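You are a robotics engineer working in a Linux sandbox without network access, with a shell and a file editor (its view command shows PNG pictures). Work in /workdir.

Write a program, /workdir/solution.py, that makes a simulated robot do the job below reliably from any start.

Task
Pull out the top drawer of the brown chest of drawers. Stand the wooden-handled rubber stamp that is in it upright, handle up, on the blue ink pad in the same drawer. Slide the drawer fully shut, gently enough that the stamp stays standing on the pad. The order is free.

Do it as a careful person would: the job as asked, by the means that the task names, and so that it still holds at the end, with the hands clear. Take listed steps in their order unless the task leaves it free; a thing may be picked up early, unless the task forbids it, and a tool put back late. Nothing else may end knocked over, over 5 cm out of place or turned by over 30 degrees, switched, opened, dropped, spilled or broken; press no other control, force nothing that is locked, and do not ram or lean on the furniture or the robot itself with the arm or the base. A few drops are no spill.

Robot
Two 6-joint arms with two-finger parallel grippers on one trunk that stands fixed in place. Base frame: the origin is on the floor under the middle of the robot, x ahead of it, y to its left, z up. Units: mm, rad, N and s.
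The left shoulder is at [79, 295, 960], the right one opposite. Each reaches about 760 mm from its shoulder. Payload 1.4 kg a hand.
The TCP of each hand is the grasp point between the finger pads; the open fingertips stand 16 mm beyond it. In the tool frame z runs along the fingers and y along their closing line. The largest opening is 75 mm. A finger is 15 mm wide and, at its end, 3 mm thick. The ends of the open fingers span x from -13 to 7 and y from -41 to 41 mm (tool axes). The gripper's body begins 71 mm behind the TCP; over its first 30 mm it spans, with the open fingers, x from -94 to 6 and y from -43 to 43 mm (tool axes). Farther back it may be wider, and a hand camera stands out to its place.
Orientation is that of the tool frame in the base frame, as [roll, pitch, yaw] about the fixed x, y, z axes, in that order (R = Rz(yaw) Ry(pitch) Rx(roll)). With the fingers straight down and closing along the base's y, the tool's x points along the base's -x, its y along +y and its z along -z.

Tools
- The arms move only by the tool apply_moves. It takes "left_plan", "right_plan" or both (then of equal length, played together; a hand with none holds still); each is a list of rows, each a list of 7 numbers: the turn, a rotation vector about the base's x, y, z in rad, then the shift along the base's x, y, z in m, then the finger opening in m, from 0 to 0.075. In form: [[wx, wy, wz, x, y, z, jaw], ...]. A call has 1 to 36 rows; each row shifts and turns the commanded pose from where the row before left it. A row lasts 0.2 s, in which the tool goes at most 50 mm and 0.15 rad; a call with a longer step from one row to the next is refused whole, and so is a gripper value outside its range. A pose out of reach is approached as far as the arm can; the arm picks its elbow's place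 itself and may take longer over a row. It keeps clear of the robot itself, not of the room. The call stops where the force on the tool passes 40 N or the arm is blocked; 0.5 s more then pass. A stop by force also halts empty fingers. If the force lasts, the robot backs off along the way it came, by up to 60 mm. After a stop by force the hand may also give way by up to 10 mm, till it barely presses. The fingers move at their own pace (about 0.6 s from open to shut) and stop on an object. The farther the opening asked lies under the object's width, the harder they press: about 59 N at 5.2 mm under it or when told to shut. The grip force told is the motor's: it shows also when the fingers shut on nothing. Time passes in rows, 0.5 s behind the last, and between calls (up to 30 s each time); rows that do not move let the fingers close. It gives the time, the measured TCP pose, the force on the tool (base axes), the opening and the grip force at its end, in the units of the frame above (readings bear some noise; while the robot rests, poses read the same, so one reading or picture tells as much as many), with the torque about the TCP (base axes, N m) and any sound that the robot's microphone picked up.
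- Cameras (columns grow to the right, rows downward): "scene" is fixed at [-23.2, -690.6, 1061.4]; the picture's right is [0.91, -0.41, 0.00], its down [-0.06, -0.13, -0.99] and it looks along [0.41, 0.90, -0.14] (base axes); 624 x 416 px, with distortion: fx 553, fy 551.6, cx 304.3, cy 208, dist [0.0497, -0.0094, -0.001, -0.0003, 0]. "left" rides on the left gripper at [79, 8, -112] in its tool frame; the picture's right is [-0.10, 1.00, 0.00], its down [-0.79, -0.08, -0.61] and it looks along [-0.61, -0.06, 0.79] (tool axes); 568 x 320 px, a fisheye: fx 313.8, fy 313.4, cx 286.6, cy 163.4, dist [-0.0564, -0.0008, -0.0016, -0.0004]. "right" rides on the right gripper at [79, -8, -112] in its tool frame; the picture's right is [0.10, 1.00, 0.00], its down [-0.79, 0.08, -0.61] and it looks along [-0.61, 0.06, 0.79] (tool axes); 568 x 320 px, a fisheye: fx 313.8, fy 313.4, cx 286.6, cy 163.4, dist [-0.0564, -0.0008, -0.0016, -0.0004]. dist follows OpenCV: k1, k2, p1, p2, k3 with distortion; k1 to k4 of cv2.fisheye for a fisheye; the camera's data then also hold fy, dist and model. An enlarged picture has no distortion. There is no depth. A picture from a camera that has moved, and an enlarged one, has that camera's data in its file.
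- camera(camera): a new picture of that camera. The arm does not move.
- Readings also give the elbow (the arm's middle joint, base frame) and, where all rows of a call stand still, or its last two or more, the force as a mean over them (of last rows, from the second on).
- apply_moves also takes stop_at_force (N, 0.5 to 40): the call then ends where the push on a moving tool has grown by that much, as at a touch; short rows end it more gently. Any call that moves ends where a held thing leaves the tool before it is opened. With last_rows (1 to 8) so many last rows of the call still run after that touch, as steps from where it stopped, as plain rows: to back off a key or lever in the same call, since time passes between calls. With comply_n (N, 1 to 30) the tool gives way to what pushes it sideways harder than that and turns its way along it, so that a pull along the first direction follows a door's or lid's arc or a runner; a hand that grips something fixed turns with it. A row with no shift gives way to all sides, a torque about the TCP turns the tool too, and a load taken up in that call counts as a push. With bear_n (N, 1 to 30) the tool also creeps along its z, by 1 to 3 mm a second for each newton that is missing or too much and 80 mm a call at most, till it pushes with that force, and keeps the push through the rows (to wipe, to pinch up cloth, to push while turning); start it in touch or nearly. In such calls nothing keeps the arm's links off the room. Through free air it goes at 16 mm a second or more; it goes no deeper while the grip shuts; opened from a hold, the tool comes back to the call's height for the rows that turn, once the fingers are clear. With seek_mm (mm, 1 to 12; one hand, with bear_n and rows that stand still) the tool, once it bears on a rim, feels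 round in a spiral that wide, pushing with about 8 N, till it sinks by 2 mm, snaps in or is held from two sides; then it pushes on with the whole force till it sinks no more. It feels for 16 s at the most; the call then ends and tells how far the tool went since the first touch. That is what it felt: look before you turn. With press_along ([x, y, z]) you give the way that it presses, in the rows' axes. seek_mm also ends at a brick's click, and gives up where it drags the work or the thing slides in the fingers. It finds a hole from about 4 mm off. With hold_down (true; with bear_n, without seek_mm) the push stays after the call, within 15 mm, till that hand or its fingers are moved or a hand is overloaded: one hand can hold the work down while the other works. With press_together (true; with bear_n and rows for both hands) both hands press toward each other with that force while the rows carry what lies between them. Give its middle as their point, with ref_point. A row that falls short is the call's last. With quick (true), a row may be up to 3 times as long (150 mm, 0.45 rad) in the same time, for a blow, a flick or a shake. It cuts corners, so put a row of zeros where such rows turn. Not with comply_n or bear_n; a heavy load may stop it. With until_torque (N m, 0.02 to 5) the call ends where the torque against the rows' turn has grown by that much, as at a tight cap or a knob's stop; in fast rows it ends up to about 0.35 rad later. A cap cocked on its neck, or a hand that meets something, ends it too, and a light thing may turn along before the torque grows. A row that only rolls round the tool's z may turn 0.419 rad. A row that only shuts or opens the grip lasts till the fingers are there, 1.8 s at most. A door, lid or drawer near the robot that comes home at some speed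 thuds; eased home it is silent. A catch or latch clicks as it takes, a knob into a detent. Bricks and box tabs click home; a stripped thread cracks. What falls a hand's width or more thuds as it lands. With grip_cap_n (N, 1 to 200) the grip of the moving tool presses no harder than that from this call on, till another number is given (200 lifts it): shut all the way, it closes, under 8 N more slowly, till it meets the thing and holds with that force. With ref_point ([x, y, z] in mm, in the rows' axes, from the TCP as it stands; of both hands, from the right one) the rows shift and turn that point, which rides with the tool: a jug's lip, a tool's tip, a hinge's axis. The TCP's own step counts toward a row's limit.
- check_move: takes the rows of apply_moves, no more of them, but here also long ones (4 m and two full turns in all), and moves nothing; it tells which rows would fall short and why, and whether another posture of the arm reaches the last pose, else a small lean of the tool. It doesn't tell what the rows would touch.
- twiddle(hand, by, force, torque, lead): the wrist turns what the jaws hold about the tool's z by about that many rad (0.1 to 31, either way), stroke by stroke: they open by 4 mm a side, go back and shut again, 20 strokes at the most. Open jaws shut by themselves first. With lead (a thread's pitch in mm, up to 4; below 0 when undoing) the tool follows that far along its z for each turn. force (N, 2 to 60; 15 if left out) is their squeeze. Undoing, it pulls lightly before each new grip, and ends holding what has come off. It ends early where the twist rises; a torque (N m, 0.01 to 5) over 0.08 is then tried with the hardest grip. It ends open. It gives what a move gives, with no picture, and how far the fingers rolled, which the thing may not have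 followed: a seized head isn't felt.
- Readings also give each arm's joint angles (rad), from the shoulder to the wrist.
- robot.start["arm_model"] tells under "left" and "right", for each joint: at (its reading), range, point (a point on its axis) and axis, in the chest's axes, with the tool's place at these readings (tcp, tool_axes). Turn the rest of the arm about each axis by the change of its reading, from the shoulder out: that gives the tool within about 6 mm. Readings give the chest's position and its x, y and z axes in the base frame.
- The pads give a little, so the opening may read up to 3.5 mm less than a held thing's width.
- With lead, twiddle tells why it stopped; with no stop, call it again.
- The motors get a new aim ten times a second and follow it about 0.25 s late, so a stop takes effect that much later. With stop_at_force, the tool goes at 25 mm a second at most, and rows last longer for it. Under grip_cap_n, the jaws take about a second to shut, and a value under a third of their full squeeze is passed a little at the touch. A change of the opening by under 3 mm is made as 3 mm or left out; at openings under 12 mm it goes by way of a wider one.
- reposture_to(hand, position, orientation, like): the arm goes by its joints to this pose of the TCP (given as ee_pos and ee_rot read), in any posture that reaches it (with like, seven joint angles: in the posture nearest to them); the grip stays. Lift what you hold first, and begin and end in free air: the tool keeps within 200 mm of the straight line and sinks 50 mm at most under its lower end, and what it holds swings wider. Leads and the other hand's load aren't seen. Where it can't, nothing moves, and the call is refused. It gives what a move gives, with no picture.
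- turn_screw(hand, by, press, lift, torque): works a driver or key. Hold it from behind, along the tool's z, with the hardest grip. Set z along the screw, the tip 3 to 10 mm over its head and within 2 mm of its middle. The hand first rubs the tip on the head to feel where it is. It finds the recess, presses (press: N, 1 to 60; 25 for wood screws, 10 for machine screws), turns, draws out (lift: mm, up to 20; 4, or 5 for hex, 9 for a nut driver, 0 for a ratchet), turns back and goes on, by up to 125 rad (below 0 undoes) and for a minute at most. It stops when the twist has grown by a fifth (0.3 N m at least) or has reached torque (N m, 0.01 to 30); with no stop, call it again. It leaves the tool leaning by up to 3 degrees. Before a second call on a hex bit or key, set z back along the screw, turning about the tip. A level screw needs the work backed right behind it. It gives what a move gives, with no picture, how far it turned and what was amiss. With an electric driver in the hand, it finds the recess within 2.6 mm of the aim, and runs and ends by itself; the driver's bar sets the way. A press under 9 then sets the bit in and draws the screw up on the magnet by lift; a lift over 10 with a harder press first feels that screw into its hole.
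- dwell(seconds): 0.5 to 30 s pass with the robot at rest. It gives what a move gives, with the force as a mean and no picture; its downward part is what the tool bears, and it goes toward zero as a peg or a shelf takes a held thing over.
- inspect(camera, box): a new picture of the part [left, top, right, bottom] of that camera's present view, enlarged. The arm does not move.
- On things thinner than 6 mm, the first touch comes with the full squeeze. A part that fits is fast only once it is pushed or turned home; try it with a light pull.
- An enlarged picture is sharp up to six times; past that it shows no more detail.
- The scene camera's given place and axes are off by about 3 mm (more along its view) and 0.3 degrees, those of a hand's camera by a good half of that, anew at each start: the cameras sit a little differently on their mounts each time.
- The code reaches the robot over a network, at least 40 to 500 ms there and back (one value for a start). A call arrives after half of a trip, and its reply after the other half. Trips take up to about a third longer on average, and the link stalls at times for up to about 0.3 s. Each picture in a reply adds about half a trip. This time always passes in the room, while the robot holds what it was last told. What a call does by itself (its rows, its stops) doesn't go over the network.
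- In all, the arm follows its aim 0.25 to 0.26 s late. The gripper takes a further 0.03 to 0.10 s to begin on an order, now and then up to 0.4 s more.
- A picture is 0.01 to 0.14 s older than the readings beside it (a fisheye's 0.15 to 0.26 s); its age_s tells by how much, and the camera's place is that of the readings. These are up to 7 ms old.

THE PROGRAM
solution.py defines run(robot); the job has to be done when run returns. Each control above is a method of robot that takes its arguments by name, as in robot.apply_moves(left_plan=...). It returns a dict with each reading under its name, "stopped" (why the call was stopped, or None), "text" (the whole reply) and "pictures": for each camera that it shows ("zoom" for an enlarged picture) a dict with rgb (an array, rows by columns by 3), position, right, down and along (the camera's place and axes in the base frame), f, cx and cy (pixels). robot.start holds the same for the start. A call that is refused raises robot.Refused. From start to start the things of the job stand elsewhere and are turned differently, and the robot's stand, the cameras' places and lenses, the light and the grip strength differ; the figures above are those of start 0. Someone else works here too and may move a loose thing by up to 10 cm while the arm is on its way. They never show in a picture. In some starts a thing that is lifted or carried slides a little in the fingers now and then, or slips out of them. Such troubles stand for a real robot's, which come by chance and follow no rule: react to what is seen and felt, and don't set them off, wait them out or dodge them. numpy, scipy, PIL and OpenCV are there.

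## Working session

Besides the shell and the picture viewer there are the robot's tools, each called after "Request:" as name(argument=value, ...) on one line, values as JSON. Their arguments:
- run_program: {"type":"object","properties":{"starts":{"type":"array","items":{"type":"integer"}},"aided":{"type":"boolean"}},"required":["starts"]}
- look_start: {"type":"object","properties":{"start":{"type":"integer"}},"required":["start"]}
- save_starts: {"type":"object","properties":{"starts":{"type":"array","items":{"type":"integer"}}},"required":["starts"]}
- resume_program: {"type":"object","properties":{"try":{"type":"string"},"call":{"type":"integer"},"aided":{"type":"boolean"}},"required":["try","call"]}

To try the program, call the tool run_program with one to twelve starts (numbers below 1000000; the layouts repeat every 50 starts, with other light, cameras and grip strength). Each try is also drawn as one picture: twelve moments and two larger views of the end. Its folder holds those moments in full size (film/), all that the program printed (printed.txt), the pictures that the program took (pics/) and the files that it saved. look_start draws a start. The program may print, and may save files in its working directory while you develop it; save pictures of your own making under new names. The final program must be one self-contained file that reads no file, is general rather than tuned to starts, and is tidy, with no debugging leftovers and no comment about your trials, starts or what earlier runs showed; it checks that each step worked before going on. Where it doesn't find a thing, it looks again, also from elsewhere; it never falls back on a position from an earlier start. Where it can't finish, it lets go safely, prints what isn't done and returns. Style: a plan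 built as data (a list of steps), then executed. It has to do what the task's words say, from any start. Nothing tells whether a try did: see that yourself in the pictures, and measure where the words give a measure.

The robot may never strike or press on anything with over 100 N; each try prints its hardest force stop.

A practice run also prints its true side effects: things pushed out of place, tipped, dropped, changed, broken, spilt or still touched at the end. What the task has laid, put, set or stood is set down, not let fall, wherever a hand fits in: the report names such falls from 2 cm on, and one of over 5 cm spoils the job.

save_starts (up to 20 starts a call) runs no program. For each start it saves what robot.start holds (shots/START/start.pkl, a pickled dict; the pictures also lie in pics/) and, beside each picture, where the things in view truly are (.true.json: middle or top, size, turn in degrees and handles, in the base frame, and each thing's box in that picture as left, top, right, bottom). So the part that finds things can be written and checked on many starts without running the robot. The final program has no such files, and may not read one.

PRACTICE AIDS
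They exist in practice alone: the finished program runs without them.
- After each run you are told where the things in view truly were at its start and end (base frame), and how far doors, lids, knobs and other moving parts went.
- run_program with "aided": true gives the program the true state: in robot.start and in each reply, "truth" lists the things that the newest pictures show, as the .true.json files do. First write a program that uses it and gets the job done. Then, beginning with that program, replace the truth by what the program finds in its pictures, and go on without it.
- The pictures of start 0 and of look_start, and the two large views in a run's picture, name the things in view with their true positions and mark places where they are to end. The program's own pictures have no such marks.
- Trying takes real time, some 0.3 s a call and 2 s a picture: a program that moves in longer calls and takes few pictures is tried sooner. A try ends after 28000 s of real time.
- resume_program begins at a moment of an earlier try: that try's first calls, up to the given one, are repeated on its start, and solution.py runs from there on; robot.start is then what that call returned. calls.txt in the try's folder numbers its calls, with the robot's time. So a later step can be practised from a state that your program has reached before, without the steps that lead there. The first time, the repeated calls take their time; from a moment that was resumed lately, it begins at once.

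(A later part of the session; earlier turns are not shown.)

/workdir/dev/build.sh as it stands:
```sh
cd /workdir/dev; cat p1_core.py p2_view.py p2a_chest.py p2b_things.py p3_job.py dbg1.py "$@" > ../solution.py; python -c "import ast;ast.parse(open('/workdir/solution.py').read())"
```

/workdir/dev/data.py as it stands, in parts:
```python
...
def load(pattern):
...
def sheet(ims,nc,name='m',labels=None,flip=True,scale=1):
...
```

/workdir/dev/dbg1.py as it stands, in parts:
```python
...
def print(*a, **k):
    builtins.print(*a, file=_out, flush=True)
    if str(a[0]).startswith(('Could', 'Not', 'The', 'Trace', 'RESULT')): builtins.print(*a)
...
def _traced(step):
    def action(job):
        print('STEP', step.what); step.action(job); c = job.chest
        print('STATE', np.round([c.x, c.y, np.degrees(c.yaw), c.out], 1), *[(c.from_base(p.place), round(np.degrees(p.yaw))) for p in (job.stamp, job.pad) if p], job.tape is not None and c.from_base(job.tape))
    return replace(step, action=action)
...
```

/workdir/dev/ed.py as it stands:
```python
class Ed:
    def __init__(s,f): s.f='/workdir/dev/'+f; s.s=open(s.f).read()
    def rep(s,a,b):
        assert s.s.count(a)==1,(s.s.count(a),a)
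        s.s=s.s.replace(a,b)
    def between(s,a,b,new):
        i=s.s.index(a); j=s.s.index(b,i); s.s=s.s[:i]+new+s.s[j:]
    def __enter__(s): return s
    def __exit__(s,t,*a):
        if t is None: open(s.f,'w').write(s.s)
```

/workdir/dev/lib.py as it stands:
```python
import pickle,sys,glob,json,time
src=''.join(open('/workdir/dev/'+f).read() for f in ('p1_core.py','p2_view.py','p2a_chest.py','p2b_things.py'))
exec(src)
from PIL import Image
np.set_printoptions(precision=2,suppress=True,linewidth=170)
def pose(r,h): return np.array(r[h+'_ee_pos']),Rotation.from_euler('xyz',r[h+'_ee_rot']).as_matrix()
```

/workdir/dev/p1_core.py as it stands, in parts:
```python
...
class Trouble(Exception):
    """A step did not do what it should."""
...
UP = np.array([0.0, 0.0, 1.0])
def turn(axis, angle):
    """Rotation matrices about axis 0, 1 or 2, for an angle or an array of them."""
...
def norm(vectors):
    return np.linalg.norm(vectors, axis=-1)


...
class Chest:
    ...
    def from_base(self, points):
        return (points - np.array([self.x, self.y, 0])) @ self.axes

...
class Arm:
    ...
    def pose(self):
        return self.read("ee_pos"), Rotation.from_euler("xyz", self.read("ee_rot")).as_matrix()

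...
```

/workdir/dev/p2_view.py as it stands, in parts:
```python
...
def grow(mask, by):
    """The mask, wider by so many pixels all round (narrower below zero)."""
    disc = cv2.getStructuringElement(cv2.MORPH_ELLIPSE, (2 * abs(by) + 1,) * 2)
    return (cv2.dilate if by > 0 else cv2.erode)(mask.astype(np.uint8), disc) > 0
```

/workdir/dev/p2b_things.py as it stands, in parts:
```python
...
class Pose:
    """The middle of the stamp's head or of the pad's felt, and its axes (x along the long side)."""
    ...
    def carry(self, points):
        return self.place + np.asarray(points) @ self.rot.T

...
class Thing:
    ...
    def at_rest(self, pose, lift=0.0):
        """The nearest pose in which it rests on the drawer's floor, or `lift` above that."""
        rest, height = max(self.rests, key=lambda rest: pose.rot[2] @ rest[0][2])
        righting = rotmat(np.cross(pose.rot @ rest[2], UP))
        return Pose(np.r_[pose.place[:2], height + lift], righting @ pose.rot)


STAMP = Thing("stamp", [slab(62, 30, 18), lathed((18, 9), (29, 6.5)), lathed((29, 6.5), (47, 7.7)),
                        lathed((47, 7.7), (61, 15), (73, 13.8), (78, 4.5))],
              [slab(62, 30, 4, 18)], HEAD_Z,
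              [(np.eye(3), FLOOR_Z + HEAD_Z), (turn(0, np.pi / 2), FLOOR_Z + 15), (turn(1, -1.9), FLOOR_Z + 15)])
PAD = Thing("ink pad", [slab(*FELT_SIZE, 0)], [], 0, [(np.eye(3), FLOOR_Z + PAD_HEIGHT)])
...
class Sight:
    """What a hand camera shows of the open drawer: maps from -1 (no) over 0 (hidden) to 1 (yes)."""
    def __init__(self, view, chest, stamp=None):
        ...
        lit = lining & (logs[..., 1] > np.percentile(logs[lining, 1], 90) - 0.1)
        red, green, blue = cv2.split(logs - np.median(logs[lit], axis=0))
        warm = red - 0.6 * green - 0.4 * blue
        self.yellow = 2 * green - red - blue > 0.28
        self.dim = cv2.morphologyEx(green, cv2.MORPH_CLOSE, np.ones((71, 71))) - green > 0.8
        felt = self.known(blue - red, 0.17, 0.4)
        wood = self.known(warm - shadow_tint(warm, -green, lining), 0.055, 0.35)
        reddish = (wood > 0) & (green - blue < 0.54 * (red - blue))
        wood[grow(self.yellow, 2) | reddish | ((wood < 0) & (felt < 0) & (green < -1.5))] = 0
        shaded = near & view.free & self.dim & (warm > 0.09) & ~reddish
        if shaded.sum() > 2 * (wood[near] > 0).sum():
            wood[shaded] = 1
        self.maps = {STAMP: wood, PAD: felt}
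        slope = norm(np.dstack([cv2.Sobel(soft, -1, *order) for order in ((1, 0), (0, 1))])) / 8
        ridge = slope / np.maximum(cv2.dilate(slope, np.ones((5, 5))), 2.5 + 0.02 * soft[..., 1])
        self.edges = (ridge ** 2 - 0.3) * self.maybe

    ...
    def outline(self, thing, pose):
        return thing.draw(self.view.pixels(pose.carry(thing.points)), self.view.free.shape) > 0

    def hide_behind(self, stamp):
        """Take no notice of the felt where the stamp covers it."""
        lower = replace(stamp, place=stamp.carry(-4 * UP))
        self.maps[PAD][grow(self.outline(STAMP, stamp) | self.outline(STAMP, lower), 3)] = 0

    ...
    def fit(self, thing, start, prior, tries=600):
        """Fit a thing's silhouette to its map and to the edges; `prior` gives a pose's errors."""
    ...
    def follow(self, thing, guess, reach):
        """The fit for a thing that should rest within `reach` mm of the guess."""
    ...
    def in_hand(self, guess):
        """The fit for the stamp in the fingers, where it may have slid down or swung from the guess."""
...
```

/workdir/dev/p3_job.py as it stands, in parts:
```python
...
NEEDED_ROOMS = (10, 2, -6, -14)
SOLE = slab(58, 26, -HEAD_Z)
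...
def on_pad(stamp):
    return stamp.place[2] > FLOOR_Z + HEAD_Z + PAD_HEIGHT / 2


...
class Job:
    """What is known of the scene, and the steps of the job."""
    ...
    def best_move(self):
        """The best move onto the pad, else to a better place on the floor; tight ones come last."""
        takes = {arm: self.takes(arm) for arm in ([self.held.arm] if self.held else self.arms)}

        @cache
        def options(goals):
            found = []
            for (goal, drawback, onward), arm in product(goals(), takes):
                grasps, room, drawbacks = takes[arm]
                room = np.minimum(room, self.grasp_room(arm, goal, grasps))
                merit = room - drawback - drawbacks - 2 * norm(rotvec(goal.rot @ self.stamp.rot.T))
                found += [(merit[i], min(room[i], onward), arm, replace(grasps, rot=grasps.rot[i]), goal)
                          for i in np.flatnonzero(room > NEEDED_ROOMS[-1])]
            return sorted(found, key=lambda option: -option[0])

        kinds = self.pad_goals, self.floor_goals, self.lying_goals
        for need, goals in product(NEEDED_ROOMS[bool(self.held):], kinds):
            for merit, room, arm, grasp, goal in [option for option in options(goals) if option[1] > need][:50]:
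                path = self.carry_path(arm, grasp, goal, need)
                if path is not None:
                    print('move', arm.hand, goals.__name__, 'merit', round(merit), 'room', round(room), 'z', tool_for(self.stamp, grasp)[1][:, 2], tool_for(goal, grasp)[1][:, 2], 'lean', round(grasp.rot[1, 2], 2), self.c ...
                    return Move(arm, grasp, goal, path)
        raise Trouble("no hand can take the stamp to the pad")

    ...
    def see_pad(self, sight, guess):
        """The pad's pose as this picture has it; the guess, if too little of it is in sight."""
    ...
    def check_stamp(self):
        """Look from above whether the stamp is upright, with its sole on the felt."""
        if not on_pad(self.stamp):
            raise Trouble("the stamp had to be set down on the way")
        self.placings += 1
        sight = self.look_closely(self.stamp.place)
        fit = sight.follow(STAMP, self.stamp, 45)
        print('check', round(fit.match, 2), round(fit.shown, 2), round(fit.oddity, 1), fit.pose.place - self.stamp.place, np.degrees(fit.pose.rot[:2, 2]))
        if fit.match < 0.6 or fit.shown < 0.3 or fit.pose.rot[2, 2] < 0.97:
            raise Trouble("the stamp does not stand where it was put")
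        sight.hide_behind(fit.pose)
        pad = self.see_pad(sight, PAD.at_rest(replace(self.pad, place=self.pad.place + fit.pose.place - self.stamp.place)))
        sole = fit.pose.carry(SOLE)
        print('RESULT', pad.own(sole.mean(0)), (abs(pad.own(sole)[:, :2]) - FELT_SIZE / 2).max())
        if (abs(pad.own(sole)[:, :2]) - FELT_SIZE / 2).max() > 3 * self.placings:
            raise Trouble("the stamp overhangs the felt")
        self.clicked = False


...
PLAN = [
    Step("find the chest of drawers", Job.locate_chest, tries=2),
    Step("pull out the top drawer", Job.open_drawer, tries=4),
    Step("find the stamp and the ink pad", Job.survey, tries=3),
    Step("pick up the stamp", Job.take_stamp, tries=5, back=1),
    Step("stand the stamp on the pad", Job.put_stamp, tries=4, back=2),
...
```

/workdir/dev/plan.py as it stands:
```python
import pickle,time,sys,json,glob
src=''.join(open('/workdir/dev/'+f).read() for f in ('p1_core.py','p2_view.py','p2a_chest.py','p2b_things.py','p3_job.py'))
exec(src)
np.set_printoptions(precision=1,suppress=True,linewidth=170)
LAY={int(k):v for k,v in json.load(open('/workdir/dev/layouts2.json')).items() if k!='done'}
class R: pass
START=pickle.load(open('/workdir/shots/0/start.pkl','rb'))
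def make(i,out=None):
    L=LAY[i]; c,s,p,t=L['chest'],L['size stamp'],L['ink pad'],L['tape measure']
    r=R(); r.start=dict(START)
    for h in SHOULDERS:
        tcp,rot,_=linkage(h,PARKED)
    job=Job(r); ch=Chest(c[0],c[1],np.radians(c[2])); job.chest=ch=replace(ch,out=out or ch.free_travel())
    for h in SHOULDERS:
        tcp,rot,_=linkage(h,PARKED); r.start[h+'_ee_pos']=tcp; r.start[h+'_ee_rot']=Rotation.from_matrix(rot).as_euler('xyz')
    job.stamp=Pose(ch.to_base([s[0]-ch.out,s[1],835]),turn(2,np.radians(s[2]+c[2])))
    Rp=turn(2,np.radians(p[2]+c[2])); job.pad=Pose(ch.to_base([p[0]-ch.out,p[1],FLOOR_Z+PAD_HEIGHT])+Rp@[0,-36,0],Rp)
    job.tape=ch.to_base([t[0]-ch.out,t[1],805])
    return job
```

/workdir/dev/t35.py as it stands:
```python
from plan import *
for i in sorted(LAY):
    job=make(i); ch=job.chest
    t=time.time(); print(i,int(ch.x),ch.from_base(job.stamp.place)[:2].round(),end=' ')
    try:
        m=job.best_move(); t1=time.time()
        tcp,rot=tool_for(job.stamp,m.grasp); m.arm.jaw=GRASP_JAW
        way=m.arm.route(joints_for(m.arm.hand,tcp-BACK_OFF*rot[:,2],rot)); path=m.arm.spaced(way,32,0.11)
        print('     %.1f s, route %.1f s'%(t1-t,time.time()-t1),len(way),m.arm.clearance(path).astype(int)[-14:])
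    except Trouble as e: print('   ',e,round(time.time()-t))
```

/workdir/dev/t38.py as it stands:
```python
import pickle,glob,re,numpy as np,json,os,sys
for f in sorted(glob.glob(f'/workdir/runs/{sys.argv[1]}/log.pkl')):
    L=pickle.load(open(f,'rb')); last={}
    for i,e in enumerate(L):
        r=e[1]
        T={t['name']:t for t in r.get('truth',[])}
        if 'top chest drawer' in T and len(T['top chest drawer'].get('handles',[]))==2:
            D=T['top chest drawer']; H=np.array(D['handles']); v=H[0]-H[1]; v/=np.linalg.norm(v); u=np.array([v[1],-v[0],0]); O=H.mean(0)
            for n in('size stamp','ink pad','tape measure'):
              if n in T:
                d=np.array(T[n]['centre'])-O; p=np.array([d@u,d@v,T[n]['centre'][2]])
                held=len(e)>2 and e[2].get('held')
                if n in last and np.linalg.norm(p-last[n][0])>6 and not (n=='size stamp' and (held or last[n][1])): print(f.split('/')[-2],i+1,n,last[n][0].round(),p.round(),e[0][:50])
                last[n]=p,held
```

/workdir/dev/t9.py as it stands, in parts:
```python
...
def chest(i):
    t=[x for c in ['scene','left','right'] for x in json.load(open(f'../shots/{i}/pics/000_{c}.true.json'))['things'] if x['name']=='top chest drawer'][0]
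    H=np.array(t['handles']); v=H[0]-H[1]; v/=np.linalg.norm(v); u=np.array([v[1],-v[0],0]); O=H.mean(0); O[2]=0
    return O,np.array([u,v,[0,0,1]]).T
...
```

```bash
cd /workdir/dev; python - <<'E'
from ed import Ed
with Ed('p3_job.py') as e:
    e.rep("""        kinds = self.pad_goals, self.floor_goals, self.lying_goals
        for need, goals in product(NEEDED_ROOMS[bool(self.held):], kinds):
""","""        detour = 17 if self.held and on_pad(self.held.goal) else 9 if self.setbacks else 1
        tiers = product(NEEDED_ROOMS[bool(self.held):], (self.pad_goals, self.floor_goals, self.lying_goals))
        for need, goals in sorted(tiers, key=lambda tier: detour * (tier[1] != self.pad_goals) - tier[0]):
""")
    e.between("""        sight.hide_behind(fit.pose)
        pad = self.see_pad(sight, PAD""","""        sole = fit.pose.carry(SOLE)""","""        sight.hide_behind(fit.pose)
        guess = PAD.at_rest(replace(self.pad, place=self.pad.place + fit.pose.place - self.stamp.place))
        pad = self.see_pad(sight, guess)
        if pad is guess:
            raise Trouble("the felt is not in sight")
""")
E
cat > x8.py <<'E'

_survey=Job.survey; _take=Job.take_stamp
def _off(job,pose):
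    rng=np.random.default_rng(int(job.robot.start['left_ee_pos'][0]*10)+int(pose.place[0]))
    for _ in range(200):
        a=rng.uniform(0,6.28); p=pose.place+rng.uniform(50,100)*turn(2,a)[:,0]; u,v,_=job.chest.from_base(p)
        if 110<u+job.chest.out<290 and abs(v)<250: break
    print('SHIFTED',p-pose.place)
    return Pose(p,turn(2,rng.uniform(-.4,.4))@pose.rot)
def survey(job):
    _survey(job)
    if not getattr(job,'s1',0): job.s1=1; job.stamp=_off(job,job.stamp)
def take(job):
    _take(job)
    if not getattr(job,'s2',0): job.s2=1; job.pad=_off(job,job.pad)
PLAN[2]=_traced(replace(PLAN[2],action=survey)); PLAN[3]=_traced(replace(PLAN[3],action=take))
E
sh build.sh x8.py; python t35.py 2>&1 | cut -c1-150 | grep move | awk '{print $1,$2,$(NF-30>0?1:1)}' >/dev/null; echo ok
```

```text
ok
```

Request:
run_program(starts=[160,170,171,177,156,154], aided=true)

```text
start 160: the program ran to its end; ended at 246 s after 102 calls; force stops 0; side effects: none; picture: runs/026_start160/film.png
truly, at the start (base frame, mm): top chest drawer middle [755.0, -100.0, 810.0], slid to 0.0 (shut 0.0, open 343.0); heel strap middle [650.0, 180.0, 1015.0], turned to 0.0 degrees (shut 0.0, open 150.0); heel strap middle [650.0, 90.0, 1015.0], turned to 0.0 degrees (shut 0.0, open 150.0); right finished sandal middle [701.0, 179.0, 991.0], turned 0.0 degrees; left finished sandal middle [701.0, 91.0, 991.0], turned 0.0 degrees; index card middle [720.0, -180.0, 951.0], turned -90.0 degrees; marker pen middle [680.0, -370.0, 959.0], turned -80.0 degrees
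truly, at the end (base frame, mm): top chest drawer middle [755.0, -100.0, 810.0], slid to -0.0 (shut 0.0, open 343.0); heel strap middle [650.0, 180.0, 1015.0], turned to 0.0 degrees (shut 0.0, open 150.0)
truly, parts that move: top chest drawer slides from 0 (shut) to 343 (open) mm: 0 at the start, 0 to 343 on the way, -0 at the end; heel strap turns from 0 (shut) to 150 (open) degrees: 0 at the start, 0 to 0 on the way, 0 at the end; heel strap turns from 0 (shut) to 150 (open) degrees: 0 at the start, 0 to 0 on the way, 0 at the end; heel strap turns from 0 (shut) to 150 (open) degrees: 0 at the start, 0 to 0 on the way, 0 at the end; second chest drawer slides from 0 (shut) to 343 (open) mm: 0 at the start, 0 to 0 on the way, 0 at the end
RESULT [ 1.6 -1.8  6.2] -16.767398632503422
The stamp stands on the ink pad and the drawer is shut.

start 170: the program ran to its end; ended at 265 s after 112 calls; force stops 0; side effects: none; picture: runs/026_start170/film.png
truly, at the start (base frame, mm): top chest drawer middle [755.0, 0.0, 810.0], slid to 0.0 (shut 0.0, open 343.0); heel strap middle [650.0, 190.0, 1015.0], turned to 0.0 degrees (shut 0.0, open 150.0); heel strap middle [650.0, 280.0, 1015.0], turned to 0.0 degrees (shut 0.0, open 150.0); left finished sandal middle [701.0, 191.0, 991.0], turned 0.0 degrees; right finished sandal middle [701.0, 279.0, 991.0], turned 0.0 degrees
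truly, at the end (base frame, mm): top chest drawer middle [755.0, 0.0, 810.0], slid to -0.0 (shut 0.0, open 343.0); size stamp middle [824.0, 54.0, 822.0], turned 72.0 degrees; ink pad middle [855.0, 38.0, 777.0], turned -110.0 degrees; heel strap middle [650.0, 280.0, 1015.0], turned to 0.0 degrees (shut 0.0, open 150.0); heel strap middle [650.0, 190.0, 1015.0], turned to 0.0 degrees (shut 0.0, open 150.0)
truly, parts that move: top chest drawer slides from 0 (shut) to 343 (open) mm: 0 at the start, 0 to 343 on the way, -0 at the end; heel strap turns from 0 (shut) to 150 (open) degrees: 0 at the start, 0 to 0 on the way, 0 at the end; heel strap turns from 0 (shut) to 150 (open) degrees: 0 at the start, 0 to 0 on the way, 0 at the end; second chest drawer slides from 0 (shut) to 343 (open) mm: 0 at the start, 0 to 0 on the way, 0 at the end; kitchen scale tare button slides from 0 (shut) to 2 (open) mm: -0 at the start, -0 to -0 on the way, -0 at the end; heel strap turns from 0 (shut) to 150 (open) degrees: 0 at the start, 0 to 0 on the way, 0 at the end
RESULT [ 3.6 -0.7 -1.5] -17.297181372315713
The stamp stands on the ink pad and the drawer is shut.

start 171: the program ran to its end; ended at 274 s after 118 calls; force stops 0; side effects: none; picture: runs/026_start171/film.png
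truly, at the start (base frame, mm): top chest drawer middle [755.0, -50.0, 810.0], slid to 0.0 (shut 0.0, open 343.0); heel strap middle [650.0, 140.0, 1015.0], turned to 0.0 degrees (shut 0.0, open 150.0); heel strap middle [650.0, 230.0, 1015.0], turned to 0.0 degrees (shut 0.0, open 150.0); index card middle [720.0, -130.0, 951.0], turned -90.0 degrees; left finished sandal middle [701.0, 141.0, 991.0], turned 0.0 degrees; right finished sandal middle [701.0, 229.0, 991.0], turned 0.0 degrees; marker pen middle [680.0, -320.0, 959.0], turned -80.0 degrees
truly, at the end (base frame, mm): top chest drawer middle [755.0, -50.0, 810.0], slid to -0.0 (shut 0.0, open 343.0); size stamp middle [784.0, 107.0, 822.0], turned 169.0 degrees; ink pad middle [783.0, 142.0, 777.0], turned 0.0 degrees; heel strap middle [650.0, 230.0, 1015.0], turned to 0.0 degrees (shut 0.0, open 150.0)
truly, parts that move: top chest drawer slides from 0 (shut) to 343 (open) mm: 0 at the start, 0 to 343 on the way, -0 at the end; heel strap turns from 0 (shut) to 150 (open) degrees: 0 at the start, 0 to 0 on the way, 0 at the end; heel strap turns from 0 (shut) to 150 (open) degrees: 0 at the start, 0 to 0 on the way, 0 at the end; heel strap turns from 0 (shut) to 150 (open) degrees: 0 at the start, 0 to 0 on the way, 0 at the end; second chest drawer slides from 0 (shut) to 343 (open) mm: 0 at the start, 0 to 0 on the way, 0 at the end
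RESULT [ 0.9  2.  -2.9] -12.256643851720312
The stamp stands on the ink pad and the drawer is shut.

start 177: the program ran to its end; ended at 958 s after 374 calls; force stops 0; side effects: none; picture: runs/026_start177/film.png
truly, at the start (base frame, mm): top chest drawer middle [755.0, 0.0, 810.0], slid to 0.0 (shut 0.0, open 343.0); heel strap middle [650.0, 280.0, 1015.0], turned to 0.0 degrees (shut 0.0, open 150.0); heel strap middle [650.0, 190.0, 1015.0], turned to 0.0 degrees (shut 0.0, open 150.0); right finished sandal middle [701.0, 279.0, 991.0], turned 0.0 degrees; left finished sandal middle [701.0, 191.0, 991.0], turned 0.0 degrees
truly, at the end (base frame, mm): top chest drawer middle [755.0, 0.0, 810.0], slid to -0.0 (shut 0.0, open 343.0); size stamp middle [820.0, 181.0, 822.0], turned 25.0 degrees; ink pad middle [836.0, 148.0, 777.0], turned -154.0 degrees; heel strap middle [650.0, 280.0, 1015.0], turned to 0.0 degrees (shut 0.0, open 150.0); heel strap middle [650.0, 190.0, 1015.0], turned to 0.0 degrees (shut 0.0, open 150.0)
truly, parts that move: top chest drawer slides from 0 (shut) to 343 (open) mm: 0 at the start, 0 to 343 on the way, -0 at the end; heel strap turns from 0 (shut) to 150 (open) degrees: 0 at the start, 0 to 0 on the way, 0 at the end; heel strap turns from 0 (shut) to 150 (open) degrees: 0 at the start, 0 to 0 on the way, 0 at the end; second chest drawer slides from 0 (shut) to 343 (open) mm: 0 at the start, 0 to 0 on the way, 0 at the end; kitchen scale tare button slides from 0 (shut) to 2 (open) mm: -0 at the start, -0 to -0 on the way, -0 at the end; heel strap turns from 0 (shut) to 150 (open) degrees: 0 at the start, 0 to 0 on the way, 0 at the end
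Could not see that the stamp stands on the felt: the stamp does not stand where it was put.
Could not stand the stamp on the pad: no hand can take the stamp to the pad.
Could not pick up the stamp: the fingers missed the stamp's head.
Could not see that the stamp stands on the felt: the stamp had to be set down on the way.
Could not see that the stamp stands on the felt: the stamp had to be set down on the way.
Could not pick up the stamp: the stamp has moved.
Could not pick up the stamp: the stamp has moved.
RESULT [0.  0.8 3.8] -17.832649227607714
The stamp stands on the ink pad and the drawer is shut.

start 156: the program ran to its end; ended at 324 s after 141 calls; force stops 0; side effects: none; picture: runs/026_start156/film.png
truly, at the start (base frame, mm): top chest drawer middle [755.0, -100.0, 810.0], slid to 0.0 (shut 0.0, open 343.0); heel strap middle [650.0, 90.0, 1015.0], turned to 0.0 degrees (shut 0.0, open 150.0); heel strap middle [650.0, 180.0, 1015.0], turned to 0.0 degrees (shut 0.0, open 150.0); index card middle [720.0, -180.0, 951.0], turned -90.0 degrees; marker pen middle [680.0, -370.0, 959.0], turned -80.0 degrees; left finished sandal middle [701.0, 91.0, 991.0], turned 0.0 degrees; right finished sandal middle [701.0, 179.0, 991.0], turned 0.0 degrees
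truly, at the end (base frame, mm): top chest drawer middle [755.0, -100.0, 810.0], slid to -0.0 (shut 0.0, open 343.0); size stamp middle [723.0, 30.0, 822.0], turned 12.0 degrees; ink pad middle [716.0, 68.0, 777.0], turned 13.0 degrees; heel strap middle [650.0, 180.0, 1015.0], turned to 0.0 degrees (shut 0.0, open 150.0)
truly, parts that move: top chest drawer slides from 0 (shut) to 343 (open) mm: 0 at the start, 0 to 343 on the way, -0 at the end; heel strap turns from 0 (shut) to 150 (open) degrees: 0 at the start, 0 to 0 on the way, 0 at the end; heel strap turns from 0 (shut) to 150 (open) degrees: 0 at the start, 0 to 0 on the way, 0 at the end; heel strap turns from 0 (shut) to 150 (open) degrees: 0 at the start, 0 to 0 on the way, 0 at the end; second chest drawer slides from 0 (shut) to 343 (open) mm: 0 at the start, 0 to 0 on the way, 0 at the end; kitchen scale tare button slides from 0 (shut) to 2 (open) mm: -0 at the start, -0 to -0 on the way, -0 at the end
Could not see that the stamp stands on the felt: the stamp had to be set down on the way.
RESULT [-3.2 -2.1 -4. ] -16.009763765764
The stamp stands on the ink pad and the drawer is shut.

start 154: the program ran to its end; ended at 268 s after 126 calls; force stops 0; side effects: none; picture: runs/026_start154/film.png
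truly, at the start (base frame, mm): top chest drawer middle [711.0, -710.0, 810.0], slid to 0.0 (shut 0.0, open 343.0); marker pen middle [467.0, -848.0, 959.0], turned -125.0 degrees
truly, at the end (base frame, mm): top chest drawer middle [711.0, -710.0, 810.0], slid to -0.0 (shut 0.0, open 343.0)
truly, parts that move: top chest drawer slides from 0 (shut) to 343 (open) mm: 0 at the start, 0 to 343 on the way, -0 at the end; heel strap turns from 0 (shut) to 150 (open) degrees: 0 at the start, 0 to 0 on the way, 0 at the end; heel strap turns from 0 (shut) to 150 (open) degrees: 0 at the start, 0 to 0 on the way, 0 at the end; second chest drawer slides from 0 (shut) to 343 (open) mm: 0 at the start, 0 to 0 on the way, 0 at the end; heel strap turns from 0 (shut) to 150 (open) degrees: 0 at the start, 0 to 0 on the way, 0 at the end
Could not see that the stamp stands on the felt: the stamp had to be set down on the way.
RESULT [-21.8  -5.5  -1.5] 1.1651126711364341
The stamp stands on the ink pad and the drawer is shut.
```

```bash
cd /workdir; grep -v '^  ' runs/026_start177/out.txt | grep -v '^close\|STEP' | cut -c1-200; cd dev; python t38.py '026_*'
```

```text
STATE [590.4  -0.6  -0.3   0. ] False
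hold knob left [  2. 201. 829.] [ 0.9 -0.  -0.4] 157.20833333333331
hold knob right [  2. 201. 829.] [ 1.  -0.  -0.3] 198.61874840529532
hold rim left [ 41.5 120.  892. ] [-0.  -0.3 -0.9] 343.0
STATE [590.4  -0.6  -0.3 343. ] False
SHIFTED [13.5 60.3  0. ]
STATE [590.4  -0.6  -0.3 343. ] (array([-82., -96., 835.]), 79) (array([-103.6,  169.3,  782.5]), 24) [-123.3 -261.3  805. ]
move left pad_goals merit 12 room 28 z [ 0.3 -0.6 -0.8] [ 0.3  0.6 -0.8] lean 0.0 [-103.6  169.3  848.5] 0
see_stamp 0.92 1.0 [-10.4 -60.5   8.9]
move left pad_goals merit 13 room 30 z [ 0.3 -0.7 -0.6] [ 0.5  0.6 -0.6] lean 0.0 [-103.6  169.3  848.5] 0
see_stamp 0.93 0.99 [-1.2  5.2 16.3]
see_stamp 0.84 0.97 [-0.5 -0.6 -2.8]
held 0.95 0.81 [10.4 -0.2  6.6] [-3.5 -5.  -2. ]
SHIFTED [-11.3  51.4   0. ]
STATE [590.4  -0.6  -0.3 343. ] (array([ -95.2, -147.7,  868.5]), 93) (array([-115.2,  220.6,  782.5]), 35) [-123.3 -261.3  805. ]
move left pad_goals merit 26 room 30 z [ 0.3 -0.7 -0.7] [ 0.4  0.6 -0.7] lean -0.02 [-115.2  220.6  848.5] 0
peek 0.6666666666666666 0.3333333333333333 27 32
held 0.94 0.79 [ 1.2 -0.7  0.1] [-1.5  0.1 -5.5]
see_pad 0.86 0.06 [  8.4 -40.7   3.2]
move left pad_goals merit 30 room 30 z [ 0.5  0.5 -0.7] [ 0.4  0.6 -0.7] lean 0.03 [-115.2  220.6  848.5] 0
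held 0.95 0.77 [ 1.1  1.  -0.4] [ 0.4 -1.6  0.2]
see_pad 0.93 0.07 [  4.6 -42.    0.7]
STATE [590.4  -0.6  -0.3 343. ] (array([-115.2,  220.6,  848.5]), -145) (array([-115.2,  220.6,  782.5]), 35) [-123.3 -261.3  805. ]
check 0.46 0.85 3.2 [-16.3  17.7  -3. ] [-1.6 -2.5]
Could not see that the stamp stands on the felt: the stamp does not stand where it was put.
STATE [590.4  -0.6  -0.3 343. ] (array([-149.8,  292.6,  784. ]), -155) (array([-112.7,  179.5,  782.5]), 21) [-123.3 -261.3  805. ]
move left lying_goals merit -63 room -3 z [-0.1 -0.  -1. ] [-0.1  0.  -1. ] lean 0.0 [-168.   25.  784.] -22
see_stamp 0.94 0.77 [-2.2  2.4 -0.8]
see_stamp 0.0 0.0 [0. 0. 0.]
held 0.89 0.48 [-2.8  0.3 -0.7] [-0.5 -2.4  3.9]
STATE [590.4  -0.6  -0.3 343. ] (array([-155.1,  293.5,  865.8]), -158) (array([-112.7,  179.5,  782.5]), 21) [-123.3 -261.3  805. ]
Could not stand the stamp on the pad: no hand can take the stamp to the pad.
STATE [590.4  -0.6  -0.3 343. ] (array([-144.8,  288.2,  784. ]), -158) (array([-111.3,  173.1,  782.5]), 22) [-122.3 -261.5  805. ]
move left lying_goals merit -51 room -3 z [-0. -0. -1.] [ 0. -0. -1.] lean 0.0 [-168.   25.  784.] -23
see_stamp 0.91 0.89 [-0.   5.1 -0.3]
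see_stamp 0.0 0.0 [0. 0. 0.]
Could not pick up the stamp: the fingers missed the stamp's head.
STATE [590.4  -0.6  -0.3 343. ] (array([-228.4,  298.5,  784. ]), -167) (array([-113.1,  170.6,  782.5]), -159) [ -82.  -237.9  805. ]
move left lying_goals merit -65 room 0 z [-0.2 -0.  -1. ] [-0.2  0.  -1. ] lean 0.0 [-213.   25.  784.] -21
see_stamp 0.98 0.67 [-3.5 -1.3  0.6]
see_stamp 0.0 0.0 [0. 0. 0.]
held 0.96 0.62 [-1.4  0.3  4.8] [-0.8  1.2  5.6]
STATE [590.4  -0.6  -0.3 343. ] (array([-228.7,  296.2,  868.2]), -173) (array([-113.1,  170.6,  782.5]), -159) [ -82.  -237.9  805. ]
move left lying_goals merit -2 room 0 z [-0.2 -0.  -1. ] [-0.2 -0.  -1. ] lean 0.11 [-213.   25.  784.] -21
peek 1.0 0.0 14 24
move left lying_goals merit -2 room 0 z [-0.2 -0.  -1. ] [-0.2 -0.  -1. ] lean 0.11 [-213.   25.  784.] -21
held 0.84 0.56 [-0.3 -0.4  0.9] [-0.8  0.   0.5]
STATE [590.4  -0.6  -0.3 343. ] (array([-213.,   25.,  784.]), 180) (array([-113.1,  170.6,  782.5]), -159) [ -82.  -237.9  805. ]
Could not see that the stamp stands on the felt: the stamp had to be set down on the way.
STATE [590.4  -0.6  -0.3 343. ] (array([-205.3,   26. ,  784. ]), -178) (array([-104.5,  181.2,  782.5]), 23) [-116.1 -239.   805. ]
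move left floor_goals merit 6 room 4 z [-0.1 -0.5 -0.9] [ 0.4 -0.8 -0.5] lean 0.13 [-123.   -0.  835.] 0
see_stamp 0.76 0.88 [-7.9  0.6 -0.7]
see_stamp 0.86 0.98 [-4.7 -3.2  1.6]
see_stamp 0.86 0.99 [1.2 1.4 1.6]
held 0.9 0.96 [ 0.5 -0.3 -0.1] [1.9 0.4 2. ]
STATE [590.4  -0.6  -0.3 343. ] (array([-219.3,   25.7,  870.8]), -179) (array([-104.5,  181.2,  782.5]), 23) [-116.1 -239.   805. ]
move left floor_goals merit 42 room 21 z [-0.1 -0.5 -0.9] [ 0.5 -0.7 -0.5] lean 0.11 [-123.   -0.  835.] 0
peek 0.8888888888888888 0.0 18 37
move left floor_goals merit 42 room 21 z [-0.1 -0.5 -0.9] [ 0.5 -0.7 -0.5] lean 0.11 [-123.   -0.  835.] 0
held 0.79 0.89 [-0.9 -0.   0.2] [-0.4  0.3  3.7]
STATE [590.4  -0.6  -0.3 343. ] (array([-123.,   -0.,  835.]), 23) (array([-104.5,  181.2,  782.5]), 23) [-116.1 -239.   805. ]
Could not see that the stamp stands on the felt: the stamp had to be set down on the way.
STATE [590.4  -0.6  -0.3 343. ] (array([-119.9,   -5.3,  835. ]), 20) (array([-95. , 168.8, 782.5]), 22) [-122.8 -261.8  805. ]
move left pad_goals merit 29 room 20 z [-0.  -0.3 -0.9] [ 0.  -0.3 -0.9] lean 0.0 [-95.  168.8 848.5] 0
see_stamp 0.72 1.0 [-0.5 -4.1  2. ]
see_stamp 0.56 0.9 [-4.5  1.3  0.7]
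see_stamp 0.49 0.96 [ 0.4 -0.   1.2]
Could not pick up the stamp: the stamp has moved.
STATE [590.4  -0.6  -0.3 343. ] (array([-117.5,   -9.9,  835. ]), 19) (array([-91.3, 163.7, 782.5]), 22) [-139.9 -251.5  805. ]
move left pad_goals merit 25 room 30 z [ 0.4 -0.2 -0.9] [ 0.4 -0.1 -0.9] lean 0.24 [-91.3 163.7 848.5] 0
see_stamp 0.79 1.0 [-1.4  1.8  7.2]
see_stamp 0.8 0.94 [-3.8  3.6 -0.8]
see_stamp 0.57 0.86 [-1.5 -2.9 -0. ]
Could not pick up the stamp: the stamp has moved.
STATE [590.4  -0.6  -0.3 343. ] (array([-125.1,   -2.2,  835. ]), -161) (array([-107. ,  172.2,  782.5]), 22) [-116.1 -256.4  805. ]
move left pad_goals merit 27 room 27 z [ 0.1 -0.3 -0.9] [ 0.1 -0.3 -0.9] lean 0.0 [-107.   172.2  848.5] 0
see_stamp 0.79 1.0 [ 5.6 -6.8  2.5]
see_stamp 0.63 0.93 [-5.2  0.8 -0.1]
see_stamp 0.61 0.92 [0.8 2.4 1.5]
see_stamp 0.63 0.91 [-0.3 -0.4 -0.2]
held 0.82 0.81 [-3.1  0.7 -4.9] [-5.9 -3.8  2. ]
STATE [590.4  -0.6  -0.3 343. ] (array([-130.3,   -1.9,  870.4]), -160) (array([-107. ,  172.2,  782.5]), 22) [-116.1 -256.4  805. ]
move left pad_goals merit 23 room 23 z [ 0.  -0.3 -0.9] [-0.1 -0.3 -1. ] lean -0.12 [-107.   172.2  848.5] 0
peek 0.8888888888888888 0.8888888888888888 15 16
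move left pad_goals merit 23 room 23 z [ 0.  -0.3 -0.9] [-0.1 -0.3 -1. ] lean -0.12 [-107.   172.2  848.5] 0
held 0.93 0.8 [-1.4 -0.3 -1.9] [0.7 2.5 0.8]
see_pad 0.92 0.64 [0.6 2.9 1.6]
STATE [590.4  -0.6  -0.3 343. ] (array([-106.5,  175.1,  848.5]), -158) (array([-106.5,  175.1,  782.5]), 21) [-116.1 -256.4  805. ]
check 0.81 0.91 1.4 [-6.6 -6.9  3.7] [-3.1 -0.8]
see_pad 0.92 0.51 [3.8 0.3 1.1]
RESULT [0.  0.8 3.8] -17.832649227607714
STATE [590.4  -0.6  -0.3 343. ] (array([-106.5,  175.1,  848.5]), -158) (array([-106.5,  175.1,  782.5]), 21) [-116.1 -256.4  805. ]
hold rim right [  41.5 -120.   892. ] [ 0.   0.3 -0.9] 142.91666666666669
hold face right [  9. 120. 830.] [ 1.  -0.  -0.3] 0.0
STATE [590.4  -0.6  -0.3   0. ] False
STATE [590.4  -0.6  -0.3   0. ] False
The stamp stands on the ink pad and the drawer is shut.
026_start177 146 size stamp [209. 272. 784.] [120. 272. 784.] command/trace/glide/take_stamp/take
```

```bash
cd /workdir; grep -v '^  ' runs/026_start154/out.txt | grep -v '^close\|STEP' | cut -c1-200; grep camera runs/026_start154/out.txt | tail -1;  grep camera runs/026_start160/out.txt | tail -1
```

```text
STATE [ 590.5 -590.8  -44.     0. ] False
hold knob right [  2. 201. 829.] [ 0.7 -0.7 -0.3] 343.0
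STATE [ 590.5 -590.8  -44.   343. ] False
SHIFTED [ 39.5 -40.    0. ]
STATE [ 590.5 -590.8  -44.   343. ] (array([-119.2,   16.6,  835. ]), 86) (array([-11.2, 219.1, 782.5]), -34) [ -92.7 -255.6  805. ]
move right pad_goals merit -8 room 18 z [-0.1 -0.9 -0.5] [ 0.7 -0.5 -0.5] lean 0.13 [-11.2 219.1 848.5] 0
see_stamp 0.86 0.81 [-33.3  41.4  12.6]
move right floor_goals merit 8 room 12 z [-0.1 -0.3 -1. ] [ 0.2 -0.2 -1. ] lean -0.25 [-33.  -0. 835.] 0
see_stamp 0.96 1.0 [ 2.5 -6.9  7.6]
see_stamp 0.96 0.97 [-0.3  4.1  1.8]
held 0.98 0.84 [-0.8 -0.4 -1.8] [-0.2  5.1 -0.5]
SHIFTED [-91.  -25.6   0. ]
STATE [ 590.5 -590.8  -44.   343. ] (array([-165.8,   22.5,  878. ]), 68) (array([-58.9, 137.5, 782.5]), -41) [ -92.7 -255.6  805. ]
move right floor_goals merit 39 room 30 z [-0.1 -0.3 -1. ] [ 0.1 -0.2 -1. ] lean -0.25 [-123.  -50.  835.] -45
peek 0.2222222222222222 0.1111111111111111 7 9
move right floor_goals merit 39 room 30 z [-0.1 -0.3 -1. ] [ 0.1 -0.2 -1. ] lean -0.25 [-123.  -50.  835.] -45
held 0.96 0.83 [-1.2  0.1  1. ] [-1.3  0.1 -0.3]
STATE [ 590.5 -590.8  -44.   343. ] (array([-123.,  -50.,  835.]), 94) (array([-58.9, 137.5, 782.5]), -41) [ -92.7 -255.6  805. ]
Could not see that the stamp stands on the felt: the stamp had to be set down on the way.
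STATE [ 590.5 -590.8  -44.   343. ] (array([-132.5,  -52.8,  835. ]), 97) (array([-38.5, 195.7, 782.5]), -35) [ -92.7 -255.4  805. ]
move right pad_goals merit -11 room 20 z [-0.2 -0.8 -0.5] [ 0.6 -0.6 -0.5] lean 0.0 [-38.5 195.7 848.5] 10
see_stamp 0.94 0.94 [11.6  5.1 11.3]
see_stamp 0.89 0.95 [-2.9  2.6 -1.8]
see_stamp 0.89 0.97 [1.4 2.  0.2]
held 0.94 0.94 [-0.1 -0.5 -1.3] [ 0.4 -1.6 -3.1]
STATE [ 590.5 -590.8  -44.   343. ] (array([-134.2,  -41. ,  877.4]), 92) (array([-38.5, 195.7, 782.5]), -35) [ -92.7 -255.4  805. ]
move right pad_goals merit 19 room 20 z [-0.2 -0.8 -0.5] [ 0.6 -0.6 -0.5] lean 0.05 [-38.5 195.7 848.5] 0
peek 0.6666666666666666 0.3333333333333333 15 23
held 0.96 0.93 [ 0.5  0.7 -1.5] [ 0.8  0.4 -0.4]
see_pad 0.8 0.55 [11.3  7.2  3.4]
move right pad_goals merit 16 room 23 z [ 0.3 -0.8 -0.5] [ 0.6 -0.6 -0.5] lean 0.06 [-35.3 208.7 848.5] 10
held 0.95 0.93 [-0.1 -0.6  0.5] [ 0.3 -0.2 -0.9]
see_pad 0.87 0.06 [3.6 0.6 4.5]
STATE [ 590.5 -590.8  -44.   343. ] (array([-35.3, 208.7, 848.5]), 151) (array([-35.3, 208.7, 782.5]), -38) [ -92.7 -255.4  805. ]
check 0.9 1.0 1.7 [ 8.5 -7.  -1.7] [2.2 3.6]
see_pad 0.76 0.32 [ 18.5 -12.    2.5]
RESULT [-21.8  -5.5  -1.5] 1.1651126711364341
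STATE [ 590.5 -590.8  -44.   343. ] (array([-35.3, 208.7, 848.5]), 151) (array([-35.3, 208.7, 782.5]), -38) [ -92.7 -255.4  805. ]
hold face right [  9. 120. 830.] [ 0.7 -0.7 -0.3] 0.0
STATE [ 590.5 -590.8  -44.     0. ] False
STATE [ 590.5 -590.8  -44.     0. ] False
The stamp stands on the ink pad and the drawer is shut.
  105 camera picture/look/look_closely/check_stamp/action [('top ches', 343.0, ''), ('size sta', [722.0, -422.0, 823.0], 2), ('ink pad', [726.0, -460.0, 777.0], 0)]
  73 camera picture/look/look_closely/check_stamp/action [('top ches', 343.0, ''), ('size sta', [359.0, -32.0, 822.0], 0), ('ink pad', [364.0, -70.0, 777.0], 0)]
```

```bash
cd /workdir/dev; cat > t41.py <<'E'
from data import *
D=[d for d in load('026_start177') if 'see_stamp' in d['tag']][-10:-2]
ims=[];lab=[]
for d in D[1::2]:
    e=d['e']; g=Pose(*e['stamp']); s=Sight(d['view'],d['chest'],g); f=s.follow(STAMP,g,30)
    im=d['view'].rgb.copy()
    for p,c in ((g,(0,255,0)),(f.pose,(255,0,0))):
        o=s.outline(STAMP,p); im[o&~grow(o,-1)]=c
    ims+= [im,((s.maps[STAMP]+1)*127).astype(np.uint8)]; lab+=[d['id'],'']
    print(d['id'],f.match,f.shown,f.oddity,f.cost,(f.pose.place-g.place))
sheet(ims,2,'m',lab)
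E
python t41.py
```

```text
026_177:268 0.6021083598921304 0.9105542229516476 1.6398619805628882 -33.56057527967139 [-4.52 -7.72 -3.4 ]
026_177:288 0.7896019820971867 1.0 2.0483055589570722 -70.79144370423859 [-1.33  1.66  7.16]
026_177:297 0.5712569815626689 0.8621860718628149 1.9490020513347253 -43.859991411721964 [-6.38  1.99  6.1 ]
026_177:318 0.6383256083429896 0.9375037235627048 1.6872493939637407 -40.12992731361326 [  1.88 -11.54  -4.05]
```

View /workdir/pics/m.png

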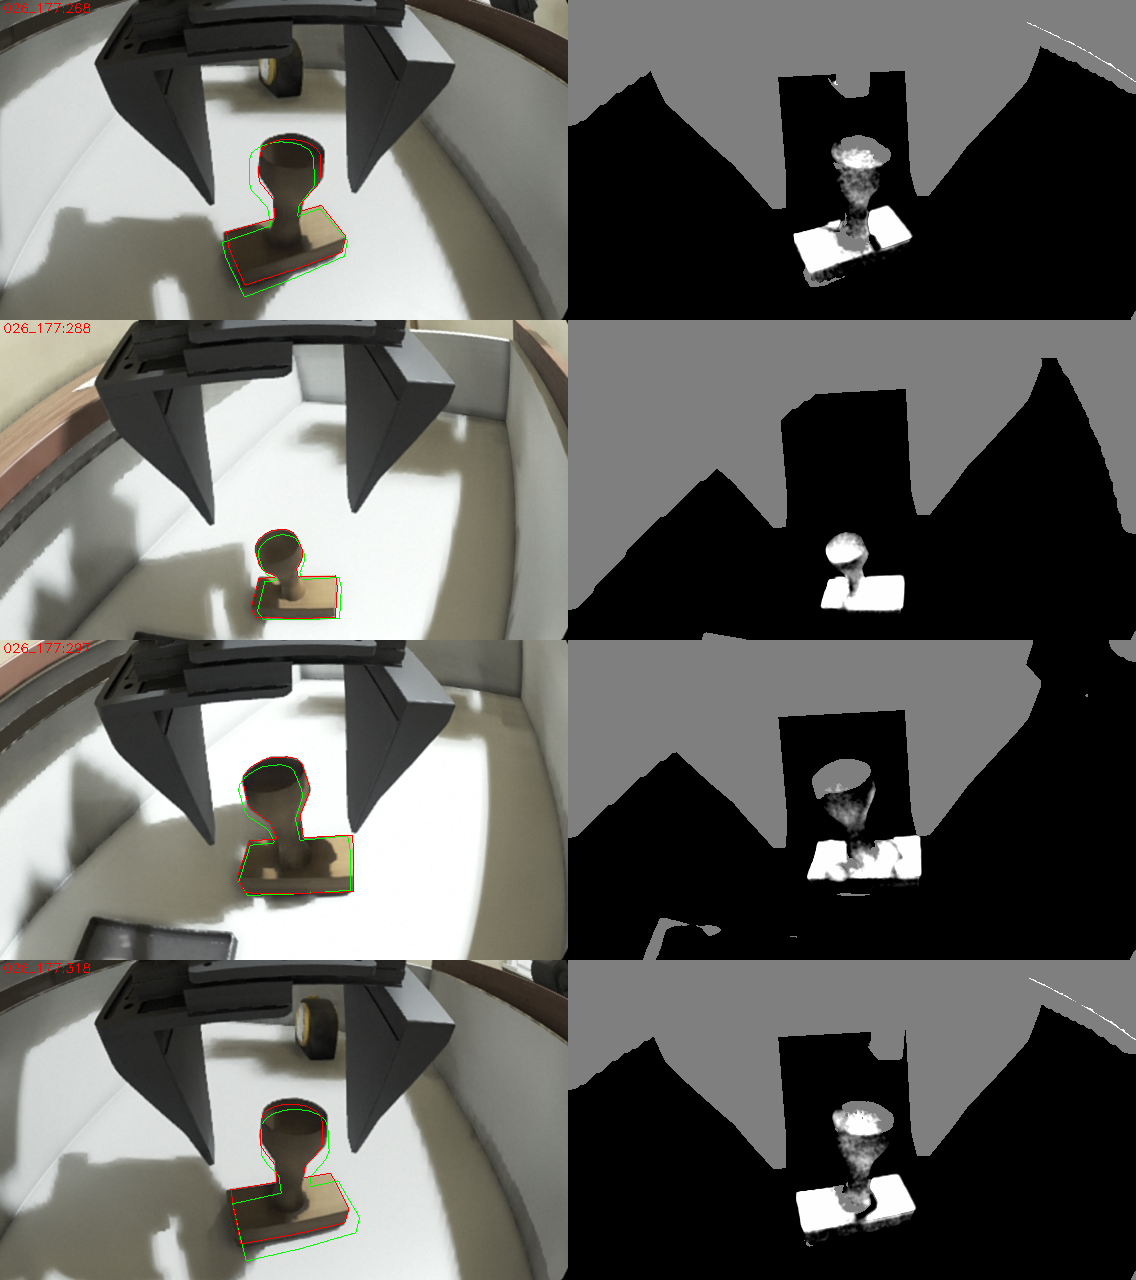

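```bash
cd /workdir/dev; cat > t42.py <<'E'
import sys
from data import *
D=[d for d in load('02[2456]_start*') if any(k in d['tag'] for k in ('see_stamp','see_held','check_stamp'))]
D=D[int(sys.argv[2])::2]
R={}
for d in D:
    e=d['e']; g=Pose(*e['stamp']); t=d['truth'].get('size stamp')
    if not t: continue
    if 'see_held' in d['tag']:
        s=Sight(d['view'],d['chest'],g); f=s.in_hand(g)
    elif 'check' in d['tag']:
        s=Sight(d['view'],d['chest']); f=s.follow(STAMP,g,45)
    else:
        s=Sight(d['view'],d['chest'],g); f=s.follow(STAMP,g,30)
    R[d['id']]=(d['tag'].split('/')[2],f.match,f.shown,f.pose.place,f.pose.carry(-27*UP)-t['centre'],t['tilt'])
pickle.dump(R,open(f'/tmp/{sys.argv[1]}{sys.argv[2]}.pkl','wb'))
E
export OMP_NUM_THREADS=1; time (python t42.py a 0 & python t42.py a 1; wait)
python - <<'E'
from ed import Ed
with Ed('p2b_things.py') as e:
    e.rep("""        wood[grow(self.yellow, 2) | reddish | ((wood < 0) & (felt < 0) & (green < -1.5))] = 0
""","""        murky = (wood < 0) & (felt < 0) & ((green < -1.5) | ((green < -0.85) & (warm > 0.06)))
        wood[grow(self.yellow, 2) | reddish | murky] = 0
""")
E
python t42.py b 0 & python t42.py b 1; wait
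cat > t43.py <<'E'
import pickle,numpy as np,sys
np.set_printoptions(precision=2,suppress=True,linewidth=170)
A,B=({**pickle.load(open(f'/tmp/{k}0.pkl','rb')),**pickle.load(open(f'/tmp/{k}1.pkl','rb'))} for k in sys.argv[1:3])
for R in (A,B):
    print(len(R),'match',np.percentile([r[1] for r in R.values() if r[2]>.3],[1,3,10,50]),'shown',np.percentile([r[2] for r in R.values()],[1,3,10,50]),'err',np.percentile([np.linalg.norm(r[4]) for r in R.values()],[50,90,99]))
for k in sorted(A):
    a,b=A[k],B[k]
    if np.linalg.norm(a[3]-b[3])>3 or min(a[1],b[1])<0.7: print(k,a[0],np.array([a[1],a[2],b[1],b[2]]),a[4],b[4],a[5])
E
python t43.py a b
```

```text
286 match [0.55 0.66 0.84 0.94] shown [0.   0.47 0.8  0.95] err [ 6.74 15.36 31.47]
286 match [0.76 0.86 0.9  0.96] shown [0.   0.46 0.72 0.91] err [ 6.79 15.18 32.36]
022_26:59 see_stamp [0. 0. 0. 0.] [-4.5  0.7  0. ] [-4.5  0.7  0. ] 0
024_78:101 see_held_stamp [0.89 0.83 0.92 0.82] [-13.6   -4.34  21.97] [-12.28  -3.67  19.65] 2
024_78:168 look_closely [0.85 1.   0.84 0.91] [-3.09  1.1  -8.34] [-3.45  8.11 -2.57] 0
026_154:39 see_stamp [0.83 0.86 0.86 0.81] [-6.14 -5.99  9.64] [-2.21  5.11 12.65] 0
026_160:73 look_closely [0.63 0.97 0.67 0.93] [-2.9  11.73  5.65] [-2.93 11.83  5.63] 0
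026_170:53 see_stamp [0.45 0.73 0.46 0.72] [ 18.77 -45.93  -4.6 ] [ 18.82 -45.51  -4.81] 0
026_177:106 see_stamp [0. 0. 0. 0.] [ 6.97 -3.42  0.  ] [ 6.97 -3.42  0.  ] 90
026_177:149 see_stamp [0. 0. 0. 0.] [95.44 -8.58  0.  ] [95.44 -8.58  0.  ] 90
026_177:180 see_stamp [0. 0. 0. 0.] [ 8.04  1.02 -0.  ] [ 8.04  1.02 -0.  ] 90
026_177:268 see_stamp [0.6  0.91 0.91 0.55] [  1.52 -22.35  -3.35] [  1.52 -22.19  -3.21] 0
026_177:273 see_stamp [0.5  0.96 0.84 0.51] [  2.13 -24.74  -1.52] [  1.82 -20.22   0.41] 0
026_177:297 see_stamp [0.57 0.86 0.89 0.48] [  1.68 -16.21   6.13] [  1.74 -16.25   6.07] 0
026_177:318 see_stamp [0.64 0.94 0.9  0.59] [  2.42 -23.04  -4.02] [  1.87 -16.55   2.57] 0
026_177:323 see_stamp [0.6  0.92 0.87 0.6 ] [  2.4  -13.97   4.29] [  2.43 -14.28   4.09] 0
026_177:328 see_stamp [0.63 0.91 0.89 0.6 ] [  2.07 -14.96   3.73] [  2.17 -14.61   4.02] 0
026_177:69 see_stamp [0.93 0.99 0.96 0.92] [  3.16 -20.26  16.26] [  4.2  -23.07  15.61] 0
026_177:73 see_stamp [0.84 0.98 0.96 0.87] [  3.49 -24.58  10.74] [  1.38 -19.08  13.35] 0
026_177:91 look_closely [0.46 0.85 0.48 0.83] [ 14.04 -32.38  34.49] [ 13.46 -33.17  36.09] 90
real	1m20.848s
user	2m38.572s
sys	0m0.845s
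```

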